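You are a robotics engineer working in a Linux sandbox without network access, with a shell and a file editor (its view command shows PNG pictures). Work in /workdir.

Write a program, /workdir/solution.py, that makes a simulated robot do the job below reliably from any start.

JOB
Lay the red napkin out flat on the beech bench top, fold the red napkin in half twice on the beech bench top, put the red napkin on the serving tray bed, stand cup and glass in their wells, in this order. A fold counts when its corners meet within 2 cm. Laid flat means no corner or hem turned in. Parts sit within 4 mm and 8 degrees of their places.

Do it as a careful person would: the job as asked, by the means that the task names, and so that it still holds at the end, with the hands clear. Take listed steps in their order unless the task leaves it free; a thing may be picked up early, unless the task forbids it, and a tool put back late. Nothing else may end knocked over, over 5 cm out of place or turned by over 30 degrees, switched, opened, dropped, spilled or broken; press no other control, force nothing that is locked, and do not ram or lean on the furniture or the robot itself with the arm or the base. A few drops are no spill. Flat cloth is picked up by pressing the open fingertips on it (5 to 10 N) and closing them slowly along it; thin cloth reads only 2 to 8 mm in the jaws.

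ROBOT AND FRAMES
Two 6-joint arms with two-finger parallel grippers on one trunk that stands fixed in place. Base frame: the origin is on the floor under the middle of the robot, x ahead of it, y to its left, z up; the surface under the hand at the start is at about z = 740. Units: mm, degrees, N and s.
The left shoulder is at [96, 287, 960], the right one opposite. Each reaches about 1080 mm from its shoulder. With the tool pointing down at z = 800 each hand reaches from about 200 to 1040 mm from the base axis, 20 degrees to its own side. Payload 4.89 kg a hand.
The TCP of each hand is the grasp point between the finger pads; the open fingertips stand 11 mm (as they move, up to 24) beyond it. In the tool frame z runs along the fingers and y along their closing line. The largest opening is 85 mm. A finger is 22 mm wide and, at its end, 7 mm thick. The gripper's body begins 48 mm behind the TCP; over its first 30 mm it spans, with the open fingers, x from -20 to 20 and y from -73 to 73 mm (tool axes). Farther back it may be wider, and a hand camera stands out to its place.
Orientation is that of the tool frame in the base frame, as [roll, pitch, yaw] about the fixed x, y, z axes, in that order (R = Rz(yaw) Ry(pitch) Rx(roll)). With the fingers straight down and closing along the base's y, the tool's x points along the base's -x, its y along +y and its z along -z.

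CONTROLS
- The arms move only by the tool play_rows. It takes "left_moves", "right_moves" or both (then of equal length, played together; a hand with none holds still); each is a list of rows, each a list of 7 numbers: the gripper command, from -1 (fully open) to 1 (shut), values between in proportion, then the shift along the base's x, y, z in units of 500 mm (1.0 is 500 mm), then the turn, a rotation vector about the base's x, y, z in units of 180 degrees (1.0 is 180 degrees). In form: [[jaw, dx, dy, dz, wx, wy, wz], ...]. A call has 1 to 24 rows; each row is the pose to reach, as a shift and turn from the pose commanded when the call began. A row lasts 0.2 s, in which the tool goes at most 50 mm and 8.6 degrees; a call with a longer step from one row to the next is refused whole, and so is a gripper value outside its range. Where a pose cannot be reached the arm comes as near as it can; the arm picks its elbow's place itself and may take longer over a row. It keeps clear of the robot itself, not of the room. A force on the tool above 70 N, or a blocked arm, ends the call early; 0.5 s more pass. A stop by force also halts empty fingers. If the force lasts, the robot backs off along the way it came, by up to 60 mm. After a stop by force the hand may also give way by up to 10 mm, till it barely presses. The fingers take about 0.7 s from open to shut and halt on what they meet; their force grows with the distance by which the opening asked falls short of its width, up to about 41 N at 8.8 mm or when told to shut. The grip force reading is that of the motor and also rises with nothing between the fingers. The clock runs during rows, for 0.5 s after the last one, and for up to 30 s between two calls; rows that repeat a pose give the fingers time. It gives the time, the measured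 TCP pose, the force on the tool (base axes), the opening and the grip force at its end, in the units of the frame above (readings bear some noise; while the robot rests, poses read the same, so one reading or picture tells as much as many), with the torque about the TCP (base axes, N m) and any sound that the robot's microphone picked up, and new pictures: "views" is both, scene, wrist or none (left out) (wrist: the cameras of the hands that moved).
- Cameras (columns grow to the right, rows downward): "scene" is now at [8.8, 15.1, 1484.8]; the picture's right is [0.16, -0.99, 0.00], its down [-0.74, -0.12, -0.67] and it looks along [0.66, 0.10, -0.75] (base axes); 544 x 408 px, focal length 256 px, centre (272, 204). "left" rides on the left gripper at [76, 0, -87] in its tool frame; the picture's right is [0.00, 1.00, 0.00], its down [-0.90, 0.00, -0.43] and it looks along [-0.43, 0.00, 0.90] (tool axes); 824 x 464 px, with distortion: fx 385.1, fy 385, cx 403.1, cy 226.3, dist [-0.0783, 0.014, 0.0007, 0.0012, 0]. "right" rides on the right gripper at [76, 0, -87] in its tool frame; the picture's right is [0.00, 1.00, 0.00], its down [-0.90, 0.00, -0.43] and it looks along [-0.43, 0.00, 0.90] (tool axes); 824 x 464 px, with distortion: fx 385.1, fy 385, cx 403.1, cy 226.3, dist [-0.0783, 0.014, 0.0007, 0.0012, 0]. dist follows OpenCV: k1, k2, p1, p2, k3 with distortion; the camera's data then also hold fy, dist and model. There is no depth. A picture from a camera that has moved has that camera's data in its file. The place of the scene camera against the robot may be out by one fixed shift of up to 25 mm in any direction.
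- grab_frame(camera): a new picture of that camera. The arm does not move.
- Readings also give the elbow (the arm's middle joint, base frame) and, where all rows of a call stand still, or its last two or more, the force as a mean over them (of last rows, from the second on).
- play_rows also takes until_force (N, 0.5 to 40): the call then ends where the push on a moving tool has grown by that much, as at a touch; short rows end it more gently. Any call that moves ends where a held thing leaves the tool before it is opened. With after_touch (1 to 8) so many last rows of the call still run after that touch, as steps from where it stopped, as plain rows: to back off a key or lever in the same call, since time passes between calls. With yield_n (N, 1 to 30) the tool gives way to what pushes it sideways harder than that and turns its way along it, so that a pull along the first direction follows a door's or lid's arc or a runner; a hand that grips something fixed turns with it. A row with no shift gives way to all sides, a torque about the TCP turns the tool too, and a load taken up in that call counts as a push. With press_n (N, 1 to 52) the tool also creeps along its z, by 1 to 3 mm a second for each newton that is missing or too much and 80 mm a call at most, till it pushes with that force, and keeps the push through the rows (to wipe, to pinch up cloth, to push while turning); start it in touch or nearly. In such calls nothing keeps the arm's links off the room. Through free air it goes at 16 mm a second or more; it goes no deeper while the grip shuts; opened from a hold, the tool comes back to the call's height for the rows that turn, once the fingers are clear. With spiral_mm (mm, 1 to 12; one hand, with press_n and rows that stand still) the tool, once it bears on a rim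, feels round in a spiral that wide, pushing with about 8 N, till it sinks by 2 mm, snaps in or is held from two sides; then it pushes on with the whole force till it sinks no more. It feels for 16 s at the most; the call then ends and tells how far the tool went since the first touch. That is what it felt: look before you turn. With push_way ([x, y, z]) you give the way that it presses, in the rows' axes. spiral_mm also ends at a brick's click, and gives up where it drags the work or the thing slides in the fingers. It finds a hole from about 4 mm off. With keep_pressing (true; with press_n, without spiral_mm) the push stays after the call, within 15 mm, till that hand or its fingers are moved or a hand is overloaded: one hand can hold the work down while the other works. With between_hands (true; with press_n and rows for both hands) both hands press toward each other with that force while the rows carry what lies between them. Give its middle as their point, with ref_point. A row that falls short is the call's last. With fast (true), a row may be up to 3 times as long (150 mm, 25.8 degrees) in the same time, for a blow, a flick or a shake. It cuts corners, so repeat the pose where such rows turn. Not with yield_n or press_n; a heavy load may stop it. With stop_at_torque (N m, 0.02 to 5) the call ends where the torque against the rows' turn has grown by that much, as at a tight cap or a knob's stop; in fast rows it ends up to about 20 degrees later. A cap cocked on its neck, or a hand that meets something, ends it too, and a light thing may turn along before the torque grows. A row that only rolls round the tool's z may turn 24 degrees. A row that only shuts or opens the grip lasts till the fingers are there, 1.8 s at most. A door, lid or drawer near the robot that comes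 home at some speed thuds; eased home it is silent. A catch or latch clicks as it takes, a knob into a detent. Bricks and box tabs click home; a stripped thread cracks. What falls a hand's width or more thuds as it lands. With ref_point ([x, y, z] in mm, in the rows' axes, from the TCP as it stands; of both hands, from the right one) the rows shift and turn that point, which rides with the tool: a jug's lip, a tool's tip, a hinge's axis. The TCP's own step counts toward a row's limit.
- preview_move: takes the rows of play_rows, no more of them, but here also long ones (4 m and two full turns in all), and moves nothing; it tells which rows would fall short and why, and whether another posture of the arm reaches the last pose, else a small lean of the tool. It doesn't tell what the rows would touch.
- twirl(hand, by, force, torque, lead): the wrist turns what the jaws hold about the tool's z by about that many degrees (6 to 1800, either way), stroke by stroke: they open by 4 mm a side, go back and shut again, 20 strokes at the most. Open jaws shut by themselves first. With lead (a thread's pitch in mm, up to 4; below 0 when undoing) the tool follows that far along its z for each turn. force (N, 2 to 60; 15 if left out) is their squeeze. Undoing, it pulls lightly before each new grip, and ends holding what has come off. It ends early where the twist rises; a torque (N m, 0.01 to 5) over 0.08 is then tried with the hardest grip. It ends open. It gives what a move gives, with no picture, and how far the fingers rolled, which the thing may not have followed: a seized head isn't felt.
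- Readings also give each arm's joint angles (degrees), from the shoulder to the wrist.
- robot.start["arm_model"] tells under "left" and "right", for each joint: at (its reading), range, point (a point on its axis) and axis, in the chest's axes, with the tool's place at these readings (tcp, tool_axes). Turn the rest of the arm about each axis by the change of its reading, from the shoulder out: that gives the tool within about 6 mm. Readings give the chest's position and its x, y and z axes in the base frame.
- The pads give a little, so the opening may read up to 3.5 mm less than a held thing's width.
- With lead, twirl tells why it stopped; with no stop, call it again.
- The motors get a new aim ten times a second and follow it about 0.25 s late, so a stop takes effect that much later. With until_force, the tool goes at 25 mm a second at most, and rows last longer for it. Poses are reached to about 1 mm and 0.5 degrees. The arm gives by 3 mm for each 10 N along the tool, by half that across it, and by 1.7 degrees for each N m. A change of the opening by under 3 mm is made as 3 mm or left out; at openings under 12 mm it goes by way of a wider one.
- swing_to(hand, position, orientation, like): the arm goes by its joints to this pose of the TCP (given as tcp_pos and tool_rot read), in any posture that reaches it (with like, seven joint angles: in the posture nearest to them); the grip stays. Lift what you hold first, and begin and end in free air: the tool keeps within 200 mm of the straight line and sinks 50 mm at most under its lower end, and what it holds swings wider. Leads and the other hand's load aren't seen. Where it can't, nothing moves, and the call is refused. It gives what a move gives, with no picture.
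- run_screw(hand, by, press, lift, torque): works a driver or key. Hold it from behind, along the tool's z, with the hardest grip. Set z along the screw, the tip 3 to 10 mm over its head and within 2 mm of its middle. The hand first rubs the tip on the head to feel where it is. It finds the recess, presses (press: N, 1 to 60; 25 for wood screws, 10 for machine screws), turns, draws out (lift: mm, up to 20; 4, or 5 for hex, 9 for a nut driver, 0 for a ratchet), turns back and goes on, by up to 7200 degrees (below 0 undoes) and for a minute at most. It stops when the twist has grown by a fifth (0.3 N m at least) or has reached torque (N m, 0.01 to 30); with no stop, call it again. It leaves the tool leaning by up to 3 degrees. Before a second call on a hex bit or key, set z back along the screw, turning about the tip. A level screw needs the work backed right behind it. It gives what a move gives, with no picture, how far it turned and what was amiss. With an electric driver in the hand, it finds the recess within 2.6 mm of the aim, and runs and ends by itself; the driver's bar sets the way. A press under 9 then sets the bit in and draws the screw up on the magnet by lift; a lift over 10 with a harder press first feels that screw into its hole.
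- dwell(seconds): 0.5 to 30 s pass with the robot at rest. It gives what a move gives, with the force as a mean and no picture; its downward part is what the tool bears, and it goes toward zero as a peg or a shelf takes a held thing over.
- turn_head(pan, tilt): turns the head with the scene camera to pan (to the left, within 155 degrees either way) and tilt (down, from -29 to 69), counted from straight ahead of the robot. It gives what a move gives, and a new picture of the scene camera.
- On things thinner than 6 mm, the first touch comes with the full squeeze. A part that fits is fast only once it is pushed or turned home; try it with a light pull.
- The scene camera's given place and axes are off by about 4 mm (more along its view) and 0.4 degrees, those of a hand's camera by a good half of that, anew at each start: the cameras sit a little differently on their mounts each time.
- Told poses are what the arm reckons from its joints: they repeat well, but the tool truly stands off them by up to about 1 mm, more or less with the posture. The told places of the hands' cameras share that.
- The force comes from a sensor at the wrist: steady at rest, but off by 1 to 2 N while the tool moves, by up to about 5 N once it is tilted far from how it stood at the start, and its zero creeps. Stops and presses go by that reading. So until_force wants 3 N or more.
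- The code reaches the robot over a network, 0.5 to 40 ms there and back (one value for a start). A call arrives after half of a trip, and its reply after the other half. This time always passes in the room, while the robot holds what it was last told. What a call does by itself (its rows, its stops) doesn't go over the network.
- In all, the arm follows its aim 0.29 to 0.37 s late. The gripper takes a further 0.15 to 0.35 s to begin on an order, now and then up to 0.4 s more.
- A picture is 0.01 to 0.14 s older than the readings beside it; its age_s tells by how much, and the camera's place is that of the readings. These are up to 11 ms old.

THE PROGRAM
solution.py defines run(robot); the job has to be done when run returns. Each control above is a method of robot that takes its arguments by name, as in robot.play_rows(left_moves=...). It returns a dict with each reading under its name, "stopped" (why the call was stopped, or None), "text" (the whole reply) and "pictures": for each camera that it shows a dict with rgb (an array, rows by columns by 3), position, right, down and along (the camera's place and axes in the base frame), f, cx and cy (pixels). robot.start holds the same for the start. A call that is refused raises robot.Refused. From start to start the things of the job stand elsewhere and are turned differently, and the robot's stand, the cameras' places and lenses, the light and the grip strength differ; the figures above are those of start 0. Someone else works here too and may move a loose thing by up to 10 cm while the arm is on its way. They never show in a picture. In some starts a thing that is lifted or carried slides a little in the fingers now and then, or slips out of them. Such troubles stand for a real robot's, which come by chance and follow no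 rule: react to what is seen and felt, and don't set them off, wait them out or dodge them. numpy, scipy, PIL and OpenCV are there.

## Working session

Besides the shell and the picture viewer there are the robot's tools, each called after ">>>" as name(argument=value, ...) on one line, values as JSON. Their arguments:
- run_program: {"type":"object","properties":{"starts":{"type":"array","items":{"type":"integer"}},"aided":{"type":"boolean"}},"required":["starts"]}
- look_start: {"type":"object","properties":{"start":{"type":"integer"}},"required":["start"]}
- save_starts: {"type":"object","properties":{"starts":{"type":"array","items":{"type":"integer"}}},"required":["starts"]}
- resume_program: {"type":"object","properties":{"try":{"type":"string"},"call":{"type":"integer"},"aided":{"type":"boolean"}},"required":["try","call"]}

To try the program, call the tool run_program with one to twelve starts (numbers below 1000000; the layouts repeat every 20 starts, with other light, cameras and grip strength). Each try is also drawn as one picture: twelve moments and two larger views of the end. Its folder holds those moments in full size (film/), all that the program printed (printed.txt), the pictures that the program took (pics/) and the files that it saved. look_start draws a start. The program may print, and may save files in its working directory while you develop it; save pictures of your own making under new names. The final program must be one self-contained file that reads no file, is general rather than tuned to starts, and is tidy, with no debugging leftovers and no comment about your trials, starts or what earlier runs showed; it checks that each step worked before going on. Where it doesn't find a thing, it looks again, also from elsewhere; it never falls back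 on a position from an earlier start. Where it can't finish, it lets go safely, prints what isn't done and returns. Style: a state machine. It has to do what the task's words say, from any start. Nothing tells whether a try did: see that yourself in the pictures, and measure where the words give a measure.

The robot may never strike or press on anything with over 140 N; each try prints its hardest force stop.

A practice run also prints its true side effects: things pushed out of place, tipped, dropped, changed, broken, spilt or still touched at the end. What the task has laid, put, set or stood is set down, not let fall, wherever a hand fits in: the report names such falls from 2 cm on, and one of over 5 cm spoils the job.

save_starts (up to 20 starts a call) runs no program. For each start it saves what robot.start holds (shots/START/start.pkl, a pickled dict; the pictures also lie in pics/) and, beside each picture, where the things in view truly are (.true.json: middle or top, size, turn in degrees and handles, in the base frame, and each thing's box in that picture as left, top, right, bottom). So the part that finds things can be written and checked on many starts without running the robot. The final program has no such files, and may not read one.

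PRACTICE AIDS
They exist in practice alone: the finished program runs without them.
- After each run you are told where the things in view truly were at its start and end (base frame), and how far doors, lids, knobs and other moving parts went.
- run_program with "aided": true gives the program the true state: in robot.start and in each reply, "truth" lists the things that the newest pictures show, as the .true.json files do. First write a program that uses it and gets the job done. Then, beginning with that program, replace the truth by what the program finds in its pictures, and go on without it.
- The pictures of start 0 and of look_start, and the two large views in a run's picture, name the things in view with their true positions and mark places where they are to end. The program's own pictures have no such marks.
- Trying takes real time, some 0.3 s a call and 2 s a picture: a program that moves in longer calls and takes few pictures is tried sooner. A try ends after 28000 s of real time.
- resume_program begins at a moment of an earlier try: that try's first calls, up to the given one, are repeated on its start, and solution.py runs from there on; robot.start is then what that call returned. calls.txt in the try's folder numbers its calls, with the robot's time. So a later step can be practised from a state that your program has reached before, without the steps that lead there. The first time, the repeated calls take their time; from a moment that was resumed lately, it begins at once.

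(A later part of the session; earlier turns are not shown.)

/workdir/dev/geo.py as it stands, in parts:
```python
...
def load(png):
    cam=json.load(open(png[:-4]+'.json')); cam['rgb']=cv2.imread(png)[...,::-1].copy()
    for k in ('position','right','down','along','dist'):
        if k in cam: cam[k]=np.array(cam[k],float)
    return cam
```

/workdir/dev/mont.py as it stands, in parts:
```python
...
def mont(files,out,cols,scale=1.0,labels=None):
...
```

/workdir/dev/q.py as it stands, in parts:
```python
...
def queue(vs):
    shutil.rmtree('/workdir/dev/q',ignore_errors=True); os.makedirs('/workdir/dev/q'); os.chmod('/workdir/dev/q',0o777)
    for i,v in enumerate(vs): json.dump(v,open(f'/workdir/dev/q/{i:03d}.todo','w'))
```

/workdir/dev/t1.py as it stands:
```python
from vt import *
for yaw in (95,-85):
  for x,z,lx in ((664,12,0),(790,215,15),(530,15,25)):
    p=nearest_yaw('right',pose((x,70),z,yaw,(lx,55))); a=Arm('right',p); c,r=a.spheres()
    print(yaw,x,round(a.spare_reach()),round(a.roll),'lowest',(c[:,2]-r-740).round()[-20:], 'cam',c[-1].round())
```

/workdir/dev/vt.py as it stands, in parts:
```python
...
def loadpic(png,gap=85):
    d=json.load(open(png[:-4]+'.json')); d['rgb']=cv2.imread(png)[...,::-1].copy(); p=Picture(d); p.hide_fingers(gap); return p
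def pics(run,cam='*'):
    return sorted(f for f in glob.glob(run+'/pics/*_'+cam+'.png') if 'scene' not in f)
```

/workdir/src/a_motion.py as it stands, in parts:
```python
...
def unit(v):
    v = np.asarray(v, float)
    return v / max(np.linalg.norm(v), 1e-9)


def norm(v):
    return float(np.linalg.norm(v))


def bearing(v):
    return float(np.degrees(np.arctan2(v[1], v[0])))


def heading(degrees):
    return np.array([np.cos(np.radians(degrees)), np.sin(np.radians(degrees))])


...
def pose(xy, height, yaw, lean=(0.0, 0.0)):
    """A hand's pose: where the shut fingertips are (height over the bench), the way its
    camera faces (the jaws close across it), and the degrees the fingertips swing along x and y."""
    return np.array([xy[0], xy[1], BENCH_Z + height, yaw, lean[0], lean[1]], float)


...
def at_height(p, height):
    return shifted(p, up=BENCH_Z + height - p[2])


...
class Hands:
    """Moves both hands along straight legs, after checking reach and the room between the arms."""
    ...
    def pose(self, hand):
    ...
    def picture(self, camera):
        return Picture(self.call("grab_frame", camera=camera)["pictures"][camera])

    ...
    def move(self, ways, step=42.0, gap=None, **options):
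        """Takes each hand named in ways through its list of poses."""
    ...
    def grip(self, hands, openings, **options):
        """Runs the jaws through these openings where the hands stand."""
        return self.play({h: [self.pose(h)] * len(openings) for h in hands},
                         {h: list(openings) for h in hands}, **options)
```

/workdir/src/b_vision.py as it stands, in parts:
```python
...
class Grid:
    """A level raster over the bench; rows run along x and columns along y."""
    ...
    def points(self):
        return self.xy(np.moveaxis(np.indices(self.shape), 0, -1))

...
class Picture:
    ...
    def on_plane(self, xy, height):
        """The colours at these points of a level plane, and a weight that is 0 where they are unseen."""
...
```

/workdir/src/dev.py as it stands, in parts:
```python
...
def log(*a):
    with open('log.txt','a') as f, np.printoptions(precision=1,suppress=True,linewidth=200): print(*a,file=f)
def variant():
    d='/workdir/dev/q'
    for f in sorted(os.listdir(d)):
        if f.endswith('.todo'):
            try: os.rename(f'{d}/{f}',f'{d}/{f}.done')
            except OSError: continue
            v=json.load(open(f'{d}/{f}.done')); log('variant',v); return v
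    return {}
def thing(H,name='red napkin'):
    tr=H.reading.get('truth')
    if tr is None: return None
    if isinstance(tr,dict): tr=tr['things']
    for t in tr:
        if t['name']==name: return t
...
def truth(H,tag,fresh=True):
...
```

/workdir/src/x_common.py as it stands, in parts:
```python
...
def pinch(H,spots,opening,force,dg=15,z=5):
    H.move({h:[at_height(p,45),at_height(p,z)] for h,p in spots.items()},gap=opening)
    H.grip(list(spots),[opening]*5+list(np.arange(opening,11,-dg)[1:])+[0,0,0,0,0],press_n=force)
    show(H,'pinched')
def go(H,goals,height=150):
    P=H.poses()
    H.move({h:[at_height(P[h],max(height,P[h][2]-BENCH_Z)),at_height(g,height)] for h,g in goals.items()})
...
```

```bash
cd /workdir; cat src/b_vision.py; cat src/dev.py; cat src/x_common.py; cat dev/vt.py dev/q.py dev/pm.py
```

```text
# ------------------------------------------------------------------ pictures and maps

class Grid:
    """A level raster over the bench; rows run along x and columns along y."""

    def __init__(self, low, high, cell):
        self.low, self.cell = np.asarray(low, float), cell
        self.shape = tuple(np.ceil((np.asarray(high) - self.low) / cell).astype(int))

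    @classmethod
    def around(cls, xy, half, cell):
        return cls(np.asarray(xy[:2]) - half, np.asarray(xy[:2]) + half, cell)

    def xy(self, index):
        return self.low + np.asarray(index, float) * self.cell

    def points(self):
        return self.xy(np.moveaxis(np.indices(self.shape), 0, -1))

    def sample(self, image, xy, outside=0.0):
        index = np.moveaxis((np.asarray(xy) - self.low) / self.cell, -1, 0)
        return ndimage.map_coordinates(image, index.reshape(2, -1), np.float32, order=1,
                                       cval=outside).reshape(index.shape[1:])

    def blur(self, image, mm):
        return cv2.GaussianBlur(image.astype(np.float32), (0, 0), mm / self.cell)

    def morph(self, mask, operation, mm):
        size = 2 * max(1, round(mm / self.cell)) + 1
        disc = cv2.getStructuringElement(cv2.MORPH_ELLIPSE, (size, size))
        return cv2.morphologyEx(mask.astype(np.uint8), operation, disc) > 0

    def depth(self, mask):
        """How far each cell of the mask lies from its border."""
        return cv2.distanceTransform(np.pad(mask, 1).astype(np.uint8), cv2.DIST_L2, 5)[1:-1, 1:-1] * self.cell

    def outline(self, mask):
        contours = cv2.findContours(mask.astype(np.uint8), cv2.RETR_EXTERNAL, cv2.CHAIN_APPROX_NONE)[0]
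        return self.xy(max(contours, key=cv2.contourArea)[:, 0, ::-1])

    def area(self, mask):
        return float(mask.sum() * self.cell ** 2)


class Picture:
    """A hand camera's picture, with the parts that show the robot itself marked as hidden."""

    def __init__(self, data):
        self.rgb = np.asarray(data["rgb"], np.float32)
        self.origin = np.array(data["position"], float)
        self.axes = np.array([data["right"], data["down"], data["along"]], float)
        self.focus = np.array([data["f"], data.get("fy", data["f"])])
        self.centre = np.array([data["cx"], data["cy"]], float)
        self.lens = data.get("dist", [0.0] * 5)
        self.clear = np.ones(self.rgb.shape[:2], np.uint8)

    def project(self, points):
        seen = (points - self.origin) @ self.axes.T
        x, y = np.moveaxis(np.clip(seen[..., :2] / np.maximum(seen[..., 2:], 1.0), -1.6, 1.6), -1, 0)
        k1, k2, p1, p2, k3 = self.lens
        r2 = x * x + y * y
        gain = 1 + r2 * (k1 + r2 * (k2 + r2 * k3))
        bent = np.stack([x * gain + 2 * p1 * x * y + p2 * (r2 + 2 * x * x),
                         y * gain + p1 * (r2 + 2 * y * y) + 2 * p2 * x * y], -1)
        return bent * self.focus + self.centre

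    def hide_fingers(self, gap):
        height, width = self.clear.shape
        inner, top = 1.75 * gap - 14, 258 + 0.2 * gap
        for side in (-1, 1):
            shape = [(inner, top), (inner + 65, top), (inner + 140, top + 75), (inner + 340, height),
                     (inner, height)]
            cv2.fillPoly(self.clear, [np.int32([(self.centre[0] + side * u, v) for u, v in shape])], 0)

    def hide_arm(self, arm):
        for centre, radius in zip(*arm.spheres()):
            distance = (centre - self.origin) @ self.axes[2]
            if distance > 0.6 * norm(centre - self.origin):
                size = self.focus[0] * (radius + 12) * norm(centre - self.origin) / distance ** 2
                cv2.circle(self.clear, tuple(self.project(centre).astype(int).tolist()), int(size), 0, -1)

    def on_plane(self, xy, height):
        """The colours at these points of a level plane, and a weight that is 0 where they are unseen."""
        points = np.dstack([xy, np.full(xy.shape[:2], BENCH_Z + height)])
        pixels = self.project(points).astype(np.float32)
        colours = cv2.remap(self.rgb, pixels, None, cv2.INTER_LINEAR, borderMode=cv2.BORDER_REPLICATE)
        room = cv2.distanceTransform(np.pad(self.clear, 1), cv2.DIST_L2, 3)[1:-1, 1:-1]
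        room = np.clip(cv2.remap(room, pixels, None, cv2.INTER_LINEAR) - 2, 0, 30) / 30
        return colours, room * (300 / np.linalg.norm(points - self.origin, axis=-1)) ** 3


class Map:
    """Pictures laid onto one level plane, with their colours given against that of the bench."""

    def __init__(self, pictures, grid, height=1.0):
        self.grid = grid
        points, best = grid.points(), np.zeros(grid.shape, np.float32)
        self.logs = np.zeros((*grid.shape, 3), np.float32)
        for picture in pictures:
            colours, weight = picture.on_plane(points, height)
            better = weight > best
            self.logs[better] = np.log(colours[better] + 6) - picture.wood()
            best = np.maximum(best, weight)
        self.seen = best > 0
import os, json, time
def log(*a):
    with open('log.txt','a') as f, np.printoptions(precision=1,suppress=True,linewidth=200): print(*a,file=f)
def variant():
    d='/workdir/dev/q'
    for f in sorted(os.listdir(d)):
        if f.endswith('.todo'):
            try: os.rename(f'{d}/{f}',f'{d}/{f}.done')
            except OSError: continue
            v=json.load(open(f'{d}/{f}.done')); log('variant',v); return v
    return {}
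def thing(H,name='red napkin'):
    tr=H.reading.get('truth')
    if tr is None: return None
    if isinstance(tr,dict): tr=tr['things']
    for t in tr:
        if t['name']==name: return t
def show(H,tag):
    L=H.reading
    log(tag,'t',L['time_s'],*[f"| {h[0]} {H.pose(h).round(1).tolist()} F{L[h+'_force']} gap {L[h+'_finger_gap']} ff {L[h+'_finger_force']}" for h in HANDS])
def truth(H,tag,fresh=True):
    if 'truth' not in H.reading: return
    if fresh: H.call('grab_frame',camera='scene')
    n=thing(H)
    if not n: log('T',tag,None); return
    oc=np.array(n['own_corners']); D=cdist(oc,oc)
    log('T',tag,'t',H.reading['time_s'],oc.astype(int).tolist(),'open',n['lies_open'],'top',n['top_z'],'pairs',np.sort(D[np.triu_indices(4,1)])[[0,1,5]].round(1))
    return oc
class Picture:
    def __init__(s,d): s.d=d
def pinch(H,spots,opening,force,dg=15,z=5):
    H.move({h:[at_height(p,45),at_height(p,z)] for h,p in spots.items()},gap=opening)
    H.grip(list(spots),[opening]*5+list(np.arange(opening,11,-dg)[1:])+[0,0,0,0,0],press_n=force)
    show(H,'pinched')
def go(H,goals,height=150):
    P=H.poses()
    H.move({h:[at_height(P[h],max(height,P[h][2]-BENCH_Z)),at_height(g,height)] for h,g in goals.items()})
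def spots_of(a,b,inset):
    u=unit(a-b); return a-u*inset,b+u*inset,u
def lay(H,hands,d,v,back,views=None):
    mv=H.move
    H.move=lambda ways,**k: mv({h:[within_reach(h,p) for p in w] for h,w in ways.items()},**k)
    P={h:H.pose(h) for h in hands}; hang=v.get('hang',205); run=v.get('run',200); tilt=v.get('tilt',30)
    lean=np.r_[0,0,0,0,-d*tilt*v.get('hl',0)]; fw=v.get('fw',50)
    H.move({h:[shifted(at_height(P[h],100),d*0),shifted(at_height(P[h],hang+10),d*fw),shifted(at_height(P[h],hang+10),-d*back)+lean] for h in hands},step=30)
    H.call('dwell',seconds=1.5); log('gaps',[H.gap(h) for h in hands])
    truth(H,'hang')
    for amount in v.get('stretch',[]):
        Q=H.poses(); w=unit(Q['left'][:2]-Q['right'][:2])
        H.move({'left':[shifted(Q['left'],w*amount/2)],'right':[shifted(Q['right'],-w*amount/2)]},step=2); H.call('dwell',seconds=1.0); show(H,'stretch'); truth(H,'stretched')
    if v.get('stretch'):
        Q=H.poses(); w=unit(Q['left'][:2]-Q['right'][:2]); k=sum(v['stretch'])/2
        P={'left':shifted(P['left'],w*k),'right':shifted(P['right'],-w*k)}
    if v.get('dwell'): H.call('dwell',seconds=v['dwell']); truth(H,'dwelt')
    for ax in v.get('shake',[]):
        Q={h:H.pose(h) for h in hands}; w={'z':np.r_[0,0,1.0,0,0,0],'d':np.r_[d,0,0,0,0],'r':np.r_[left_of(d),0,0,0,0]}[ax[0]]*ax[1]
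        rows={h:[Q[h]+w*k for k in ax[2]] for h in hands}
        H.play(rows,{h:[0]*len(ax[2]) for h in hands},fast=True); truth(H,'shaken '+ax[0])
    H.move({h:[shifted(at_height(P[h],z),d*(s-back))+np.r_[0,0,0,0,-d*a*tilt] for s,z,a in v.get('path',((15,170,0),(run-30,28,1),(run,v.get('end',10),1)))] for h in hands},step=v.get('step',25))
    H.move({h:[shifted(H.pose(h),up=6)] for h in hands},gap=v.get('rel',30))
    H.move({h:[shifted(H.pose(h),d*v.get('sweep',0),v.get('sweep',0)*0.5),shifted(H.pose(h),d*v.get('sweep',0),v.get('sweep',0)*0.5)-np.r_[tool_axes(H.pose(h))[:,2]*90,0,0,0]] for h in hands},views='wrist')
    return truth(H,'off')
import sys,glob,json,os,pickle
for f in ('a_motion.py','dev.py','b_vision.py'): exec(open('/workdir/src/'+f).read())
log=lambda *a: None
from mont import mont
def loadpic(png,gap=85):
    d=json.load(open(png[:-4]+'.json')); d['rgb']=cv2.imread(png)[...,::-1].copy(); p=Picture(d); p.hide_fingers(gap); return p
def pics(run,cam='*'):
    return sorted(f for f in glob.glob(run+'/pics/*_'+cam+'.png') if 'scene' not in f)
import os,json,shutil
def queue(vs):
    shutil.rmtree('/workdir/dev/q',ignore_errors=True); os.makedirs('/workdir/dev/q'); os.chmod('/workdir/dev/q',0o777)
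    for i,v in enumerate(vs): json.dump(v,open(f'/workdir/dev/q/{i:03d}.todo','w'))
import sys,glob,os
from mont import mont
# usage: pm.py rundir pattern cols scale [from] [to]
d=sys.argv[1]; d=d if os.path.isdir(d) else glob.glob('/workdir/runs/'+d+'*')[0]
fs=sorted(glob.glob(d+'/'+sys.argv[2]))
a=int(sys.argv[5]) if len(sys.argv)>5 else 0; b=int(sys.argv[6]) if len(sys.argv)>6 else None
fs=fs[a:b]
mont(fs,sys.argv[7] if len(sys.argv)>7 else '/workdir/dev/m.png',int(sys.argv[3]),float(sys.argv[4]),[os.path.basename(f)[:-4] for f in fs])
print(len(fs))
```

```bash
cd /workdir; cat src/x_f4.py; echo ------; cat src/x_f2.py; echo -----; cat src/x_s1.py; cat dev/mont.py; ls runs | tail -80 | tr '\n' ' '; cat runs/021_start1000/truth.json | head -c 2500
```

```text
def quad(H,tag):
    oc=truth(H,tag); d=lambda i,j: round(norm(oc[i]-oc[j]))
    log('    sides',d(0,1),d(1,2),d(2,3),d(3,0),'diag',d(0,2),d(1,3)); return oc[:,:2]
def run(robot):
    v=variant(); H=Hands(robot); oc=quad(H,'start')
    H.move({'right':[pose([500,-200],250,0)]})
    for pull in v['pulls']:
        a,b,u=spots_of(oc[1],oc[3],28)
        sp={'left':pose(a,0,bearing(u)),'right':pose(b,0,bearing(u))}
        go(H,sp,60); H.move({h:[at_height(p,4)] for h,p in sp.items()},gap=0)
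        H.grip(HANDS,[0]*5,press_n=4); P=H.poses()
        H.move({'left':[shifted(P['left'],u*pull/2)],'right':[shifted(P['right'],-u*pull/2)]},step=2,press_n=4); show(H,'pulled'); quad(H,'held')
        H.move({h:[at_height(H.pose(h),60)] for h in HANDS}); oc=quad(H,'free')
    far,near,u=spots_of((oc[1]+oc[2])/2,(oc[0]+oc[3])/2,14); d=left_of(u)*v['d1']
    sp={'left':pose(far,0,bearing(u)),'right':pose(near,0,bearing(u))}
    go(H,sp)
    pinch(H,sp,44,9)
    oc=lay(H,HANDS,d,v,110)[:,:2]
    H.move({'left':[pose([550,520],250,0)],'right':[pose(oc.mean(0)+d*40,260,0,(-10,0))]},gap=85,views='wrist')
------
def run(robot):
    v=variant(); H=Hands(robot); oc=truth(H,'start')[:,:2]
    A=(oc[1]+oc[2])/2; B=(oc[0]+oc[3])/2; M=(A+B)/2; u=unit(A-B); d=left_of(u)
    M=M+u*v.get('off',0)
    a,b=M+d*(176-v['ina']),M+d*v['inb']; w=d; e=u*v['d2']
    sp={'left':pose(a,0,bearing(-w),-w*v.get('apart',0)),'right':pose(b,0,bearing(w),w*v.get('apart',0))}
    H.move({'left':[pose(a+[0,150],150,-45)],'right':[pose(b-[0,150],150,45)]}); go(H,sp)
    pinch(H,sp,v['gap2'],v.get('force',10),dg=v.get('dg',15))
    H.call('grab_frame',camera='left'); H.call('grab_frame',camera='right')
    oc=lay(H,HANDS,e,v,v.get('back',110))[:,:2]
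    H.move({'left':[pose([550,450],250,0)],'right':[pose(oc.mean(0)+e*87,230,0,(-20,0))]},gap=85,views='wrist')
-----
def looking(xy,height,yaw,back=25.0):
    p=pose(xy,height,yaw,-back*heading(yaw))
    p[:3]-=tool_axes(p)@np.array([76,0,-87-TIP])
    return p
def run(robot):
    H=Hands(robot); th={}
    def note():
        tr=H.reading['truth']
        for t in (tr['things'] if isinstance(tr,dict) else tr): th[t['name']]=t
    note()
    H.move({'left':[looking((530,450),480,0)],'right':[looking((530,-170),480,0)]*1},gap=85); H.picture('left'); note(); H.picture('right'); note()
    H.move({'left':[looking((630,450),480,0,0)],'right':[looking((630,-170),480,0,0)]}); H.picture('left'); note(); H.picture('right'); note()
    c=np.array(th['orange demitasse cup']['centre'][:2]); g=np.array(th['small water glass']['centre'][:2])
    t=np.array(th['serving tray']['centre'][:2]); b=np.array(th['serving tray bed']['top'][:2]); w=t+unit(t-b)*120
    try:
        H.move({'left':[nearest_yaw('left',looking(t+[45,0],340,0))],'right':[looking(c+[15,0],250,0)]}); H.picture('left'); H.picture('right')
    except Setback as e: log(e)
    try:
        H.move({'left':[looking(w+[15,0],240,0)],'right':[looking(g+[15,0],270,0)]}); H.picture('left'); H.picture('right')
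    except Setback as e: log(e)
    json.dump(th,open('truth.json','w'))
import cv2, numpy as np, sys
def mont(files,out,cols,scale=1.0,labels=None):
    ims=[]
    for i,f in enumerate(files):
        im=cv2.imread(f) if isinstance(f,str) else f.copy()
        if scale!=1: im=cv2.resize(im,None,fx=scale,fy=scale,interpolation=cv2.INTER_AREA if scale<1 else cv2.INTER_CUBIC)
        if labels: cv2.putText(im,str(labels[i]),(5,18),0,0.6,(0,255,0),2)
        ims.append(im)
    h=max(i.shape[0] for i in ims); w=max(i.shape[1] for i in ims)
    rows=(len(ims)+cols-1)//cols
    M=np.zeros((rows*h,cols*w,3),np.uint8)
    for i,im in enumerate(ims):
        M[i//cols*h:i//cols*h+im.shape[0],i%cols*w:i%cols*w+im.shape[1]]=im
    cv2.imwrite(out,M)
002_start0 003_start7 003_start9 004_start2 004_start22 004_start27 004_start29 004_start7 004_start9 005_start9 006_start9 007_start9 008_start9 009_start9 010_start9 011_start9 012_start109 012_start129 012_start149 012_start169 012_start189 012_start209 012_start229 012_start29 012_start49 012_start69 012_start89 012_start9 013_start9 014_start9 015_start9 016_start9 017_start9 018_start9 019_start9 020_start9 021_start1000 021_start1001 021_start1002 021_start1003 021_start1004 021_start1005 021_start1006 021_start1007 021_start1008 021_start1010 021_start1011 021_start1012 022_start9 023_start9 024_start9 025_start9 026_start9 027_start9 028_start9 029_start9 030_start9 031_start9 032_start9 033_start9 034_start9 035_start9 036_start9 037_start9 038_start9 039_start9 040_start9 041_start9 042_start9 043_start9 044_start9 045_start9 046_start9 047_start9 048_start9 {"red napkin": {"name": "red napkin", "centre": [870.0, -134.0, 747.0], "corners": [[765.0, -39.0, 754.0], [822.0, -251.0, 755.0], [1035.0, -146.0, 745.0], [1031.0, -73.0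, 744.0]], "top_z": 779.0, "own_corners": [[835.0, -13.0, 741.0], [916.0, -180.0, 755.0], [885.0, -89.0, 754.0], [999.0, -137.0, 749.0]], "lies_open": 0.36}, "beech bench top": {"name": "beech bench top", "top": [880.0, 300.0, 740.0], "size": [1190.0, 790.0], "yaw": 90.0}, "serving tray bed": {"name": "serving tray bed", "top": [738.0, 444.0, 746.0], "size": [234.0, 230.0], "yaw": -144.0}, "serving tray": {"name": "serving tray", "centre": [763.0, 410.0, 747.0], "size": [250.0, 330.0, 14.0], "yaw": -144.0, "tilt": 0, "foot_top_z": [740.0, 754.0]}, "orange demitasse cup": {"name": "orange demitasse cup", "centre": [549.0, -103.0, 767.0], "size": [76.0, 56.0, 55.0], "yaw": -110.0, "tilt": 0, "foot_top_z": [740.0, 795.0]}, "small water glass": {"name": "small water glass", "centre": [605.0, -230.0, 778.0], "size": [52.0, 52.0, 76.0], "yaw": -15.0, "tilt": 0, "foot_top_z": [740.0, 816.0]}, "almond cookie box": {"name": "almond cookie box", "centre": [585.0, -370.0, 759.0], "size": [110.0, 52.0, 38.0], "yaw": -3.0, "tilt": 0, "foot_top_z": [740.0, 778.0]}, "sugar cube box": {"name": "sugar cube box", "centre": [708.0, -420.0, 755.0], "size": [85.0, 55.0, 30.0], "yaw": -87.0, "tilt": 0, "foot_top_z": [740.0, 770.0]}, "shipping label": {"name": "shipping label", "centre": [825.0, -425.0, 815.0], "size": [58.0, 100.0, 0.0], "yaw": -90.0, "tilt": 0, "foot_top_z": [814.0, 816.0]}, "ground coffee pack": {"name": "ground coffee pack", "centre": [585.0, -465.0, 760.0], "size": [115.0, 58.0, 40.0], "yaw": 2.0, "tilt": 0, "foot_top_z": [740.0, 780.0]}}
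```

View /workdir/start0/pics/000_scene.png

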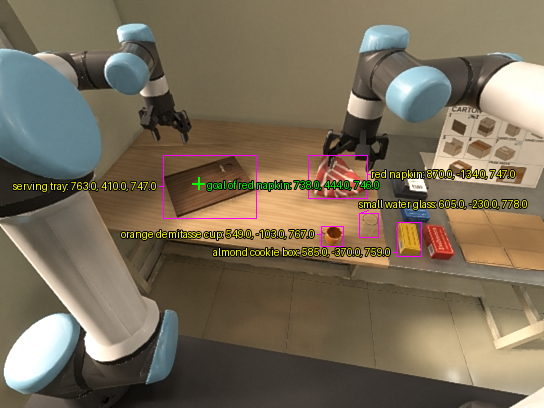

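```bash
cd /workdir; cat src/x_p2.py; for r in 041 042 043 044 045 046; do echo == $r; grep -E "^(variant|T |gaps)" runs/${r}_start9/log.txt | cut -c1-330; done; ls runs/045_start9 runs/045_start9/pics | head -40
```

```text
def run(robot):
    v=variant(); H=Hands(robot); oc=truth(H,'start')[:,:2]
    A=(oc[1]+oc[2])/2; B=(oc[0]+oc[3])/2; M=(A+B)/2; u=unit(A-B); d=left_of(u)
    H.move({'left':[pose([650,450],200,0)]})
    for t in v['tests']:
        p=pose(oc[3]+d*t['at'][1]+u*t['at'][0],0,bearing(d)); s=u*t['by'][0]+d*t['by'][1]
        go(H,{'right':p},40)
        H.move({'right':[at_height(p,6)]},gap=0)
        if t['force']:
            H.grip(['right'],[0]*6,press_n=t['force']); show(H,'pressed')
            H.move({'right':[shifted(H.pose('right'),s)]},step=3,press_n=t['force']); show(H,'slid')
        else:
            H.move({'right':[at_height(p,t['z'])]*2}); show(H,'low')
            H.move({'right':[shifted(at_height(p,t['z']),s)]},step=3); show(H,'slid')
        H.move({'right':[at_height(H.pose('right'),40)]}); o=truth(H,str(t))[:,:2]; log('   moved',(o-oc).tolist()); oc=o
== 041
variant {'ina': 18, 'inb': 20, 'd2': -1, 'gap2': 85, 'tilt': 0, 'path': [[30, 190, 0.6], [130, 135, 0.6], [240, 28, 1], [265, 14, 1]], 'back': 110, 'la': 0, 'lb': 55, 'flip': 1, 'sweep': 30, 'hang': 190}
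T start t 132.3 [[483, 44, 741], [842, 73, 743], [845, 69, 743], [493, 38, 743]] open 0.52 top 755.0 pairs [  5.   11.8 362.9]
gaps [2.9, 2.4]
T hang t 152.8 [[757, 86, 777], [781, 82, 778], [783, 59, 799], [759, 66, 792]] open 0.07 top 965.0 pairs [24.4 25.1 43.5]
T off t 159.8 [[653, 73, 741], [658, 64, 749], [639, 38, 741], [626, 52, 742]] open 0.29 top 772.0 pairs [13.  19.1 37.7]
== 042
variant {'op': 72, 'inb': 20, 'off': 0, 'end': 0}
T start t 132.3 [[483, 44, 741], [842, 73, 743], [845, 69, 743], [493, 38, 743]] open 0.52 top 755.0 pairs [  5.   11.8 362.9]
T pinched t 151.2 [[532, 12, 741], [808, 41, 741], [806, 35, 742], [546, 8, 742]] open 0.46 top 777.0 pairs [  6.4  14.6 277.5]
T 25 t 152.5 [[533, 12, 741], [800, 37, 741], [799, 31, 742], [547, 7, 742]] open 0.45 top 794.0 pairs [  6.2  14.9 268.2]
T 60 t 154.1 [[559, 1, 741], [778, 24, 741], [775, 19, 742], [575, -2, 742]] open 0.4 top 833.0 pairs [  5.9  16.3 220.2]
== 043
variant {'op': 72, 'inb': 20, 'off': 4, 'end': 4}
T start t 132.3 [[483, 44, 741], [842, 73, 743], [845, 69, 743], [493, 38, 743]] open 0.52 top 755.0 pairs [  5.   11.8 362.9]
T pinched t 150.8 [[524, 17, 741], [810, 45, 741], [809, 40, 742], [539, 12, 743]] open 0.46 top 771.0 pairs [  5.2  15.9 287.4]
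T 25 t 152.2 [[523, 17, 741], [808, 43, 741], [806, 38, 742], [538, 12, 743]] open 0.46 top 789.0 pairs [  5.5  15.9 286.2]
T 60 t 153.7 [[540, 14, 741], [787, 34, 741], [785, 29, 742], [557, 9, 742]] open 0.41 top 828.0 pairs [  5.5  17.7 247.8]
== 044
variant {'ina': 18, 'inb': 40, 'd2': -1, 'gap2': 52, 'tilt': 25, 'path': [[30, 190, 0.6], [130, 135, 0.6], [240, 28, 1], [265, 10, 1]], 'back': 120, 'hl': 0.6, 'apart': 0, 'off': 3, 'hang': 195}
T start t 132.3 [[483, 44, 741], [842, 73, 743], [845, 69, 743], [493, 38, 743]] open 0.52 top 755.0 pairs [  5.   11.8 362.9]
gaps [2.4, 2.9]
T hang t 153.5 [[768, 70, 774], [791, 81, 773], [789, 70, 782], [767, 63, 788]] open 0.06 top 955.0 pairs [14.4 15.7 33.5]
T off t 160.3 [[658, 59, 741], [687, 75, 741], [681, 61, 742], [661, 53, 745]] open 0.27 top 769.0 pairs [ 7.8 15.3 34.3]
== 045
variant {'ina': 18, 'inb': 40, 'd2': -1, 'gap2': 76, 'tilt': 25, 'path': [[30, 190, 0.6], [130, 135, 0.6], [240, 28, 1], [265, 10, 1]], 'back': 120, 'hl': 0.6, 'apart': 0, 'off': 3, 'hang': 195}
T start t 132.3 [[483, 44, 741], [842, 73, 743], [845, 69, 743], [493, 38, 743]] open 0.52 top 755.0 pairs [  5.   11.8 362.9]
gaps [2.9, 2.9]
T hang t 158.4 [[777, 83, 773], [795, 76, 791], [794, 69, 799], [778, 71, 785]] open 0.06 top 969.0 pairs [10.7 17.  34.1]
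T off t 165.3 [[683, 71, 744], [674, 66, 744], [667, 57, 746], [671, 64, 741]] open 0.27 top 763.0 pairs [ 4.7  9.5 21.4]
== 046
variant {'ina': 18, 'inb': 40, 'd2': -1, 'gap2': 64, 'tilt': 25, 'path': [[30, 190, 0.6], [130, 135, 0.6], [240, 28, 1], [265, 10, 1]], 'back': 120, 'hl': 0.6, 'apart': 0, 'off': 3, 'hang': 195}
T start t 132.3 [[483, 44, 741], [842, 73, 743], [845, 69, 743], [493, 38, 743]] open 0.52 top 755.0 pairs [  5.   11.8 362.9]
gaps [2.9, 2.9]
T hang t 153.1 [[776, 77, 774], [799, 76, 777], [794, 55, 800], [771, 58, 792]] open 0.07 top 969.0 pairs [23.2 24.5 38.5]
T off t 160.0 [[678, 65, 741], [684, 65, 753], [665, 41, 752], [635, 54, 751]] open 0.28 top 760.0 pairs [13.4 29.4 50.3]
runs/045_start9:
calls.txt
film
film.png
log.txt
pics
printed.txt
solution.py

runs/045_start9/pics:
084_left.json
084_left.png
084_right.json
084_right.png
085_scene.json
085_scene.png
091_left.json
091_left.png
092_right.json
092_right.png
095_scene.json
095_scene.png
098_left.json
098_left.png
098_right.json
098_right.png
099_scene.json
099_scene.png
100_left.json
100_left.png
100_right.json
100_right.png
```

```bash
cd /workdir; wc -l dev/e*.py dev/lib0.py dev/t1.py; sed -n '/^def run/,$p' runs/012_start29/solution.py | head -120; echo; sed -n '/^def run/,$p' runs/006_start9/solution.py | head -80
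```

```text
   16 dev/e1.py
   17 dev/e10.py
   25 dev/e11.py
   20 dev/e2.py
   22 dev/e3.py
   16 dev/e4.py
   13 dev/e5.py
    6 dev/e6.py
   14 dev/e7.py
   12 dev/e8.py
   36 dev/e9.py
  163 dev/lib0.py
    5 dev/t1.py
  365 total
def run(robot):
    v=variant()
    b=Bot(robot); truth_flatten(b)
    nl,nr,fl,fr=lrfn(b); oc=corners(b)[:,:2]; C=oc.mean(0); pairs=[(fl,nl),(fr,nr)]
    f=v['f']; g=f['gap']
    sp=hem_spots(oc[fl],oc[fr],C,inset=f['inset'],along=f.get('along',16)); tg=hem_spots(oc[nl],oc[nr],C,inset=f['tin'],along=f.get('along',16))
    if f.get('par'): sp={h:(p,Rot.from_euler('z',(-90 if h=='left' else 90),degrees=True)*r) for h,(p,r) in sp.items()}
    pinch2(b,sp,gap=g,gs=(g*0.5,0)); b.frame('scene'); T(b,'pinched')
    ways={}; dirs={}; tilt=f['tilt']
    w0=np.linalg.norm(b.pos('left')-b.pos('right')); mid=(tg['left'][0]+tg['right'][0])/2; hh=unit(tg['left'][0]-tg['right'][0])
    for h,(p,r) in sp.items():
        p0=b.pos(h)[:2]; t=mid+hh*w0/2*(1 if h=='left' else -1); d=t-p0; w=[]; dirs[h]=np.r_[unit(d),0]
        for s,z in ((0.04,25),(0.25,105),(0.5,150),(0.75,105),(0.95,25),(1,0)):
            R=lean(r,-d,tilt*min(1,s*1.3)); tip=np.r_[p0+d*s,752+z]
            w.append((tip-R.apply([0,0,24]),R))
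        ways[h]=w
    route(b,ways,step=35,views='wrist'); b.show('folded'); errs(b,pairs,'held')
    rel=35; up=0 if f.get('par') else rel/2*np.sin(np.radians(tilt))
    b.move(**{h:(b.pos(h)+[0,0,up],None) for h in HANDS},jaw=J(rel))
    if f.get('sweep'):
        route(b,{h:[(np.r_[(b.pos(h)+b.rot(h).apply([0,0,22])+dirs[h]*k)[:2],z],sp[h][1]) for k,z in ((5,776),(60,774),(70,830))] for h in HANDS},step=20,views='wrist')
    else:
        b.move(**{h:(b.pos(h)-b.rot(h).apply([0,0,70]),None) for h in HANDS},views='wrist')
    errs(b,pairs,'off')
    oc=corners(b)[:,:2]
    sp=hem_spots(oc[fl],oc[fr],C,inset=0,along=8)
    route(b,{h:[(np.r_[p,820],r),(np.r_[p,780],r)] for h,(p,r) in sp.items()},jaw=1)
    b.play({h:[(1,b.pos(h),b.rot(h))]*6 for h in HANDS},press_n=5)
    b.move(**{h:(b.pos(h)+[0,0,70],None) for h in HANDS},views='wrist'); errs(b,pairs,'patted')
    p=v['p']; oc=corners(b)[:,:2]; g=p['gap']
    sp=hem_spots(oc[nl],oc[nr],C,inset=p['inset'],along=p.get('along',18))
    if p.get('diag'): sp={h:(q,Rot.from_euler('z',(-45 if h=='left' else 45),degrees=True)*r) for h,(q,r) in sp.items()}
    else: sp={h:(q,lean(r,np.array([1.,0]),p['roll'])) for h,(q,r) in sp.items()}
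    pinch2(b,sp,gap=g,gs=[x for x in np.arange(g,9,-p.get('dg',10))[1:]]+[0],force=p.get('force',7),views='wrist')
    route(b,{h:[(b.pos(h)+[50,0,110],b.rot(h))] for h in HANDS},step=25,views='wrist',hold=3); b.show('up')
    oc=corners(b); log('UP',[oc[i][2] for i in (nl,fl,nr,fr)])

def run(robot):
    b=Bot(robot); b.frame('scene')
    oc=corners(b)[:,:2]
    pinch2(b,hem_spots(oc[1],oc[2],oc.mean(0))); T(b,'pinched')
    L,R=b.pos('left'),b.pos('right'); w=np.linalg.norm(L-R)/2; log('w',w)
    y0=100
    route(b,{'left':[([600,y0+w,1000],down(-90)),([480,y0+w,1110],down(-90))],'right':[([600,y0-w,1000],down(90)),([480,y0-w,1110],down(90))]}); b.show('hang')
    stretch(b); b.frame('scene'); T(b,'hang')
    L,R=b.pos('left'),b.pos('right'); w=np.linalg.norm(L-R)/2; log('w',w)
    path=[(440,1100),(450,1060),(760,790),(800,768)]
    route(b,{h:[([x,y0+s*w,z],down(-90*s)) for x,z in path] for h,s in (('left',1),('right',-1))},step=35,views='scene'); b.show('laid'); T(b,'laid')
    release(b,HANDS)
    b.move(left=([600,450,1000],down(0)),right=([600,y0,1120],down(0,20)),views='both',jaw=-1); T(b,'end')
```

```bash
cd /workdir; cat dev/t1.py; python3 - <<'E'
import json,glob,numpy as np
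for s in range(20):
    f=glob.glob(f'shots/{s}/pics/*scene*.true.json')
    th={}
    for g in glob.glob(f'shots/{s}/pics/*.true.json'):
        t=json.load(open(g)); t=t['things'] if isinstance(t,dict) else t
        for x in t: th[x['name']]=x
    b=th['beech bench top']; 
    g=lambda n,k='centre': np.array(th[n][k][:2]).astype(int).tolist() if n in th else None
    print(s,'edge',b['top'][0]-395,b['top'][1]-595,'nap',g('red napkin'),'tray',g('serving tray'),th['serving tray']['yaw'],'cup',g('orange demitasse cup'),'glass',g('small water glass'))
E
```

```text
from vt import *
for yaw in (95,-85):
  for x,z,lx in ((664,12,0),(790,215,15),(530,15,25)):
    p=nearest_yaw('right',pose((x,70),z,yaw,(lx,55))); a=Arm('right',p); c,r=a.spheres()
    print(yaw,x,round(a.spare_reach()),round(a.roll),'lowest',(c[:,2]-r-740).round()[-20:], 'cam',c[-1].round())
0 edge 485.0 -295.0 nap [870, -134] tray [763, 410] -144.0 cup [549, -103] glass [605, -230]
1 edge 285.0 -395.0 nap [682, -238] tray [535, 301] 27.0 cup [423, -233] glass [412, -319]
2 edge 435.0 -295.0 nap [814, -119] tray [621, 603] -169.0 cup [564, -126] glass [570, -237]
3 edge 385.0 -345.0 nap [781, -219] tray [659, 323] 36.0 cup [471, -141] glass [535, -236]
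4 edge 435.0 -295.0 nap [834, -132] tray [673, 481] 163.0 cup [550, -47] glass [626, -195]
5 edge 385.0 -345.0 nap [772, -211] tray [689, 369] 174.0 cup [476, -78] glass [536, -266]
6 edge 385.0 -445.0 nap [762, -305] tray [701, 354] 81.0 cup [489, -224] glass [579, -336]
7 edge 335.0 -295.0 nap [707, -158] tray [549, 585] -159.0 cup [480, -55] glass [496, -167]
8 edge 285.0 -495.0 nap [713, -343] tray [596, 158] 56.0 cup [439, -247] glass [407, -362]
9 edge 335.0 -395.0 nap [718, -240] tray [590, 518] 112.0 cup [486, -177] glass [481, -285]
10 edge 485.0 -445.0 nap [870, -308] tray [792, 230] -11.0 cup [680, -224] glass [581, -387]
11 edge 285.0 -445.0 nap [688, -309] tray [556, 239] 78.0 cup [347, -203] glass [443, -357]
12 edge 385.0 -495.0 nap [791, -323] tray [741, 279] 133.0 cup [469, -269] glass [538, -422]
13 edge 335.0 -395.0 nap [713, -251] tray [619, 373] 144.0 cup [429, -138] glass [453, -289]
14 edge 335.0 -495.0 nap [732, -331] tray [601, 266] 63.0 cup [405, -266] glass [532, -431]
15 edge 335.0 -395.0 nap [725, -241] tray [619, 321] -117.0 cup [498, -223] glass [484, -314]
16 edge 435.0 -345.0 nap [840, -196] tray [693, 386] 126.0 cup [600, -145] glass [557, -263]
17 edge 435.0 -345.0 nap [794, -158] tray [768, 319] -159.0 cup [543, -104] glass [628, -297]
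18 edge 335.0 -445.0 nap [653, -298] tray [567, 234] -108.0 cup [396, -235] glass [504, -379]
19 edge 435.0 -345.0 nap [793, -150] tray [775, 490] 0.0 cup [547, -92] glass [574, -212]
```

```bash
cd /workdir; tail -3 runs/045_start9/calls.txt | cut -c1-150; cat > src/x_c1.py <<'E'
def run(robot):
    v=variant(); H=Hands(robot); oc=truth(H,'start')[:,:2]; n=thing(H); log(n)
    bed=thing(H,'serving tray bed'); B=np.array(bed['top'][:2])
    K=oc.mean(0); cs=np.array(n['corners'])[:,:2]; C=cs[np.argmax(np.linalg.norm(cs-K,axis=1))]
    d=unit(C-K); a0=bearing(d); a1=67.0; ins=v['inset']
    H.move({'right':[pose([500,-250],250,0)]})
    flip=180*v.get('flip',0)
    p=pose(C-d*ins,0,a0-flip); go(H,{'left':p}); H.picture('left')
    pinch(H,{'left':p},v['op'],8); truth(H,'pinched')
    G=H.pose('left')[:2]; R=norm(G-K)-124
    end=B+heading(a1)*R; run_in=end-heading(a1)*330
    way=[]; c=G-d*R*1.2
    pts=[G+(run_in-G)*t for t in np.linspace(0,1,5)]+[run_in+(end-run_in)*t for t in np.linspace(0,1,12)[1:]]
    for q in pts:
        c=q-unit(q-c)*R*1.2; way.append(pose(q,v['lift'],bearing(q-c)-flip))
    way[-1]=at_height(way[-1],16); way[-2]=at_height(way[-2],26)
    H.move({'left':way[:9]},step=20); truth(H,'mid')
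    H.move({'left':way[9:]},step=20); truth(H,'there')
    if v.get('press'): H.grip(['left'],[0,0,0,0,15,30,45,60,v['op']+8,v['op']+8,v['op']+8],press_n=v['press'])
    else: H.grip(['left'],[v['op']]*3)
    H.move({'left':[at_height(H.pose('left'),120),pose(B-[60,0],200,0,(-15,0))]},gap=85,views='wrist'); truth(H,'off'); log(thing(H))
E
cat src/a_motion.py src/dev.py src/x_common.py src/x_c1.py > solution.py; cd dev; python3 -c "
from q import queue
queue([dict(inset=22,op=56,lift=32,flip=1),dict(inset=30,op=70,lift=45,flip=1,press=4)])"
```

```text
70 165.3 s play_rows
71 165.3 s grab_frame
72 169.8 s play_rows
```

>>> resume_program(try="045_start9", call=72, aided=true)

```text
start 9: the program ran to its end; ended at 200 s after 14 calls; force stops 0; side effects: none; picture: runs/049_start9/film.png
truly, at the start (base frame, mm): red napkin middle [718.0, -240.0, 748.0], its own corners [[676.0, -117.0, 741.0], [771.0, -291.0, 758.0], [730.0, -193.0, 755.0], [845.0, -234.0, 749.0]], 36% lying open; beech bench top top [730.0, 200.0, 740.0], turned 90.0 degrees; serving tray bed top [629.0, 534.0, 746.0], turned 112.0 degrees; serving tray middle [590.0, 518.0, 747.0], turned 112.0 degrees; orange demitasse cup middle [486.0, -177.0, 767.0], turned 161.0 degrees; small water glass middle [481.0, -285.0, 778.0], turned 95.0 degrees; almond cookie box middle [435.0, -470.0, 759.0], turned -3.0 degrees; shipping label middle [675.0, -525.0, 815.0], turned -90.0 degrees
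truly, at the end (base frame, mm): red napkin middle [634.0, 533.0, 752.0], its own corners [[606.0, 413.0, 750.0], [599.0, 423.0, 750.0], [589.0, 425.0, 752.0], [588.0, 420.0, 747.0]], 25% lying open; beech bench top top [730.0, 200.0, 740.0], turned 90.0 degrees; serving tray bed top [629.0, 534.0, 746.0], turned 112.0 degrees; serving tray middle [590.0, 518.0, 747.0], turned 112.0 degrees; orange demitasse cup middle [486.0, -177.0, 767.0], turned 161.0 degrees; small water glass middle [481.0, -285.0, 778.0], turned 95.0 degrees; almond cookie box middle [435.0, -470.0, 759.0], turned -3.0 degrees; sugar cube box middle [558.0, -520.0, 755.0], turned -87.0 degrees; shipping label middle [675.0, -525.0, 815.0], turned -90.0 degrees; ground coffee pack middle [435.0, -565.0, 760.0], turned 2.0 degrees; label feeder middle [705.0, -525.0, 777.0], turned -90.0 degrees
```

```bash
cd /workdir; cat runs/049_start9/log.txt | cut -c1-420; cd dev; python3 pm.py 049 'pics/*left.png' 2 1
```

```text
variant {'inset': 22, 'op': 56, 'lift': 32, 'flip': 1}
T start t 169.8 [[683, 71, 744], [674, 66, 744], [667, 57, 746], [671, 64, 741]] open 0.27 top 763.0 pairs [ 4.7  9.5 21.4]
{'name': 'red napkin', 'centre': [578.0, 135.0, 744.0], 'corners': [[483.0, 210.0, 758.0], [500.0, 25.0, 751.0], [683.0, 71.0, 744.0], [658.0, 231.0, 747.0]], 'top_z': 763.0, 'own_corners': [[683.0, 71.0, 744.0], [674.0, 66.0, 744.0], [667.0, 57.0, 746.0], [671.0, 64.0, 741.0]], 'lies_open': 0.27}
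pinched t 185.2 | l [501.9, 196.9, 742.2, -37.3, 0.4, -0.2] F[-0.3, 1.9, 7.5] gap 3.2 ff 17.2 | r [500.2, -250.1, 989.5, -0.0, -0.2, 0.2] F[0.3, -0.1, 0.2] gap 85.1 ff 0.1
T pinched t 185.2 [[677, 78, 743], [667, 75, 743], [661, 64, 744], [663, 70, 741]] open 0.24 top 774.0 pairs [ 6.7  7.  21.3]
T mid t 189.5 [[566, 216, 743], [559, 224, 743], [546, 224, 744], [551, 222, 741]] open 0.24 top 795.0 pairs [ 6.2  8.5 21.6]
T there t 193.0 [[606, 413, 749], [600, 423, 749], [589, 425, 751], [588, 419, 747]] open 0.24 top 785.0 pairs [ 7.3 11.4 20.9]
T off t 199.9 [[606, 413, 750], [599, 423, 750], [589, 425, 752], [588, 420, 747]] open 0.25 top 779.0 pairs [ 7.1 10.4 20.9]
{'name': 'red napkin', 'centre': [634.0, 533.0, 752.0], 'corners': [[516.0, 578.0, 759.0], [606.0, 413.0, 750.0], [744.0, 497.0, 760.0], [673.0, 642.0, 754.0]], 'top_z': 779.0, 'own_corners': [[606.0, 413.0, 750.0], [599.0, 423.0, 750.0], [589.0, 425.0, 752.0], [588.0, 420.0, 747.0]], 'lies_open': 0.25}
3
```

View /workdir/dev/m.png

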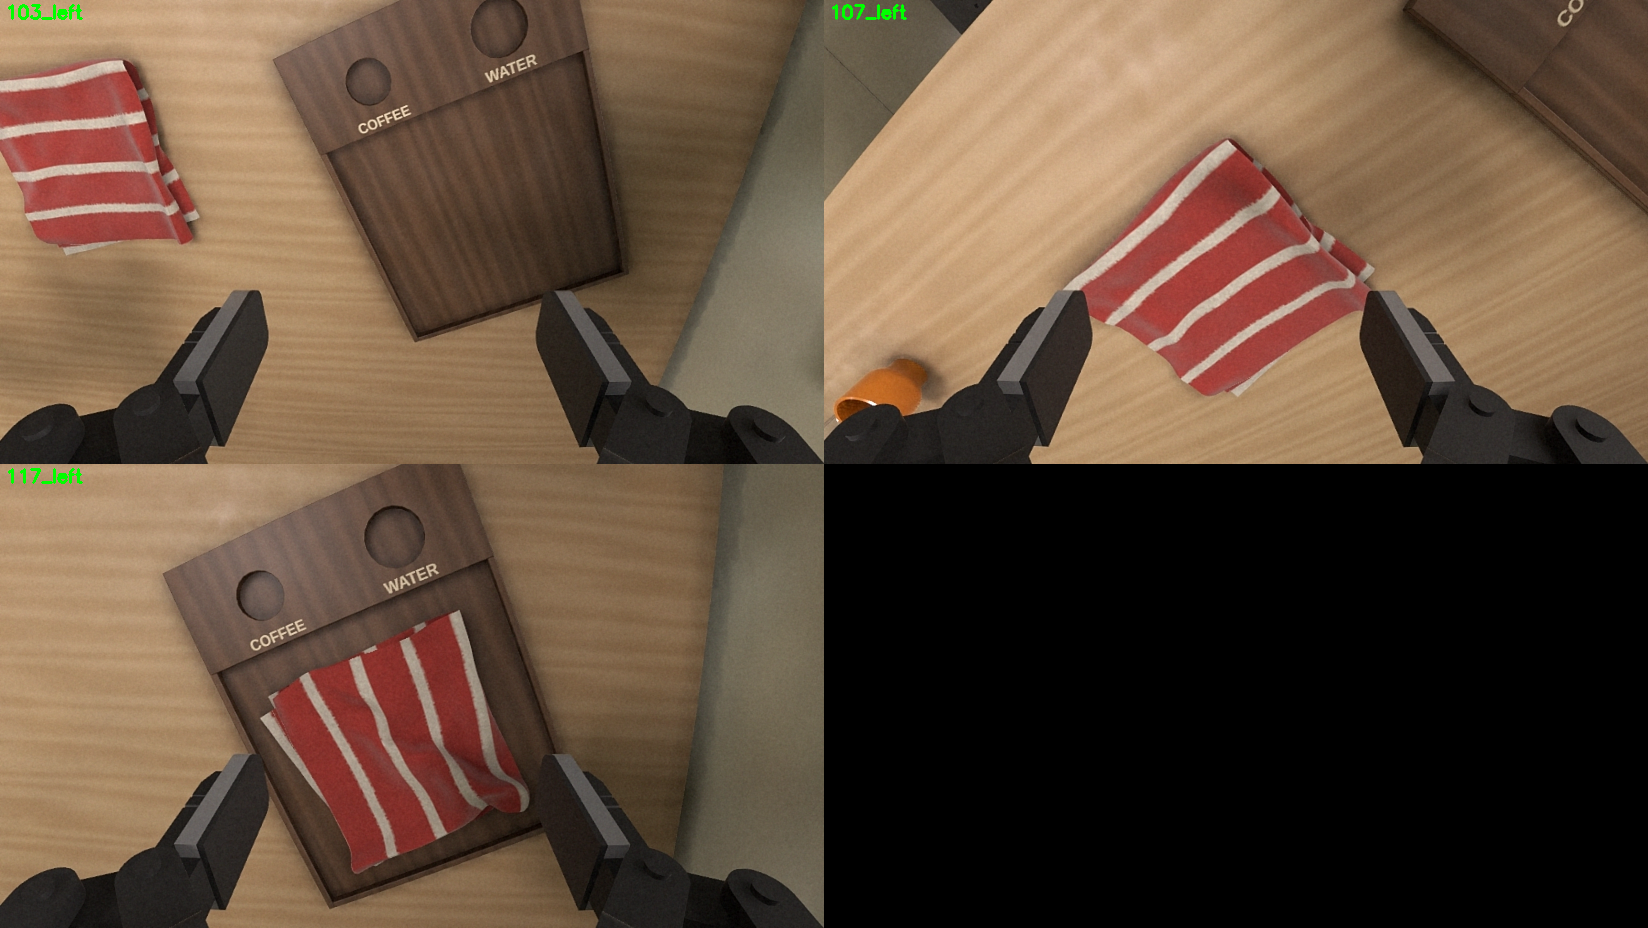

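```bash
cd /workdir/dev; cat > t2.py <<'E'
from vt import *
ims=[]
for run in sorted(glob.glob('/workdir/runs/021_*'))[:12:2]:
    fs=pics(run); P=[loadpic(f) for f in fs[2:6]]
    g=Grid((200,-700),(1250,1000),3.0); best=np.zeros(g.shape); im=np.zeros((*g.shape,3))
    for p in P:
        c,w=p.on_plane(g.points(),0); b=w>best; im[b]=c[b]; best=np.maximum(best,w)
    ims.append(im[::-1,::-1,::-1].astype(np.uint8))
mont(ims,'m.png',3)
E
python3 t2.py; python3 - <<'E'
import sys; sys.path.insert(0,'/workdir/dev')
from vt import *
fs=[pics(r)[9] for r in sorted(glob.glob('/workdir/runs/021_*')) if len(pics(r))>9]
ims=[cv2.imread(f)[120:340,290:510] for f in fs]+[cv2.imread(pics(r)[7])[120:340,290:510] for r in sorted(glob.glob('/workdir/runs/021_*'))[:6]]+[cv2.imread(pics(r)[8])[120:340,290:510] for r in sorted(glob.glob('/workdir/runs/021_*'))[:6]]
mont(ims,'/workdir/dev/m1.png',6,1.2)
E
```

```text
Traceback (most recent call last):
  File "<stdin>", line 4, in <module>
IndexError: list index out of range
```

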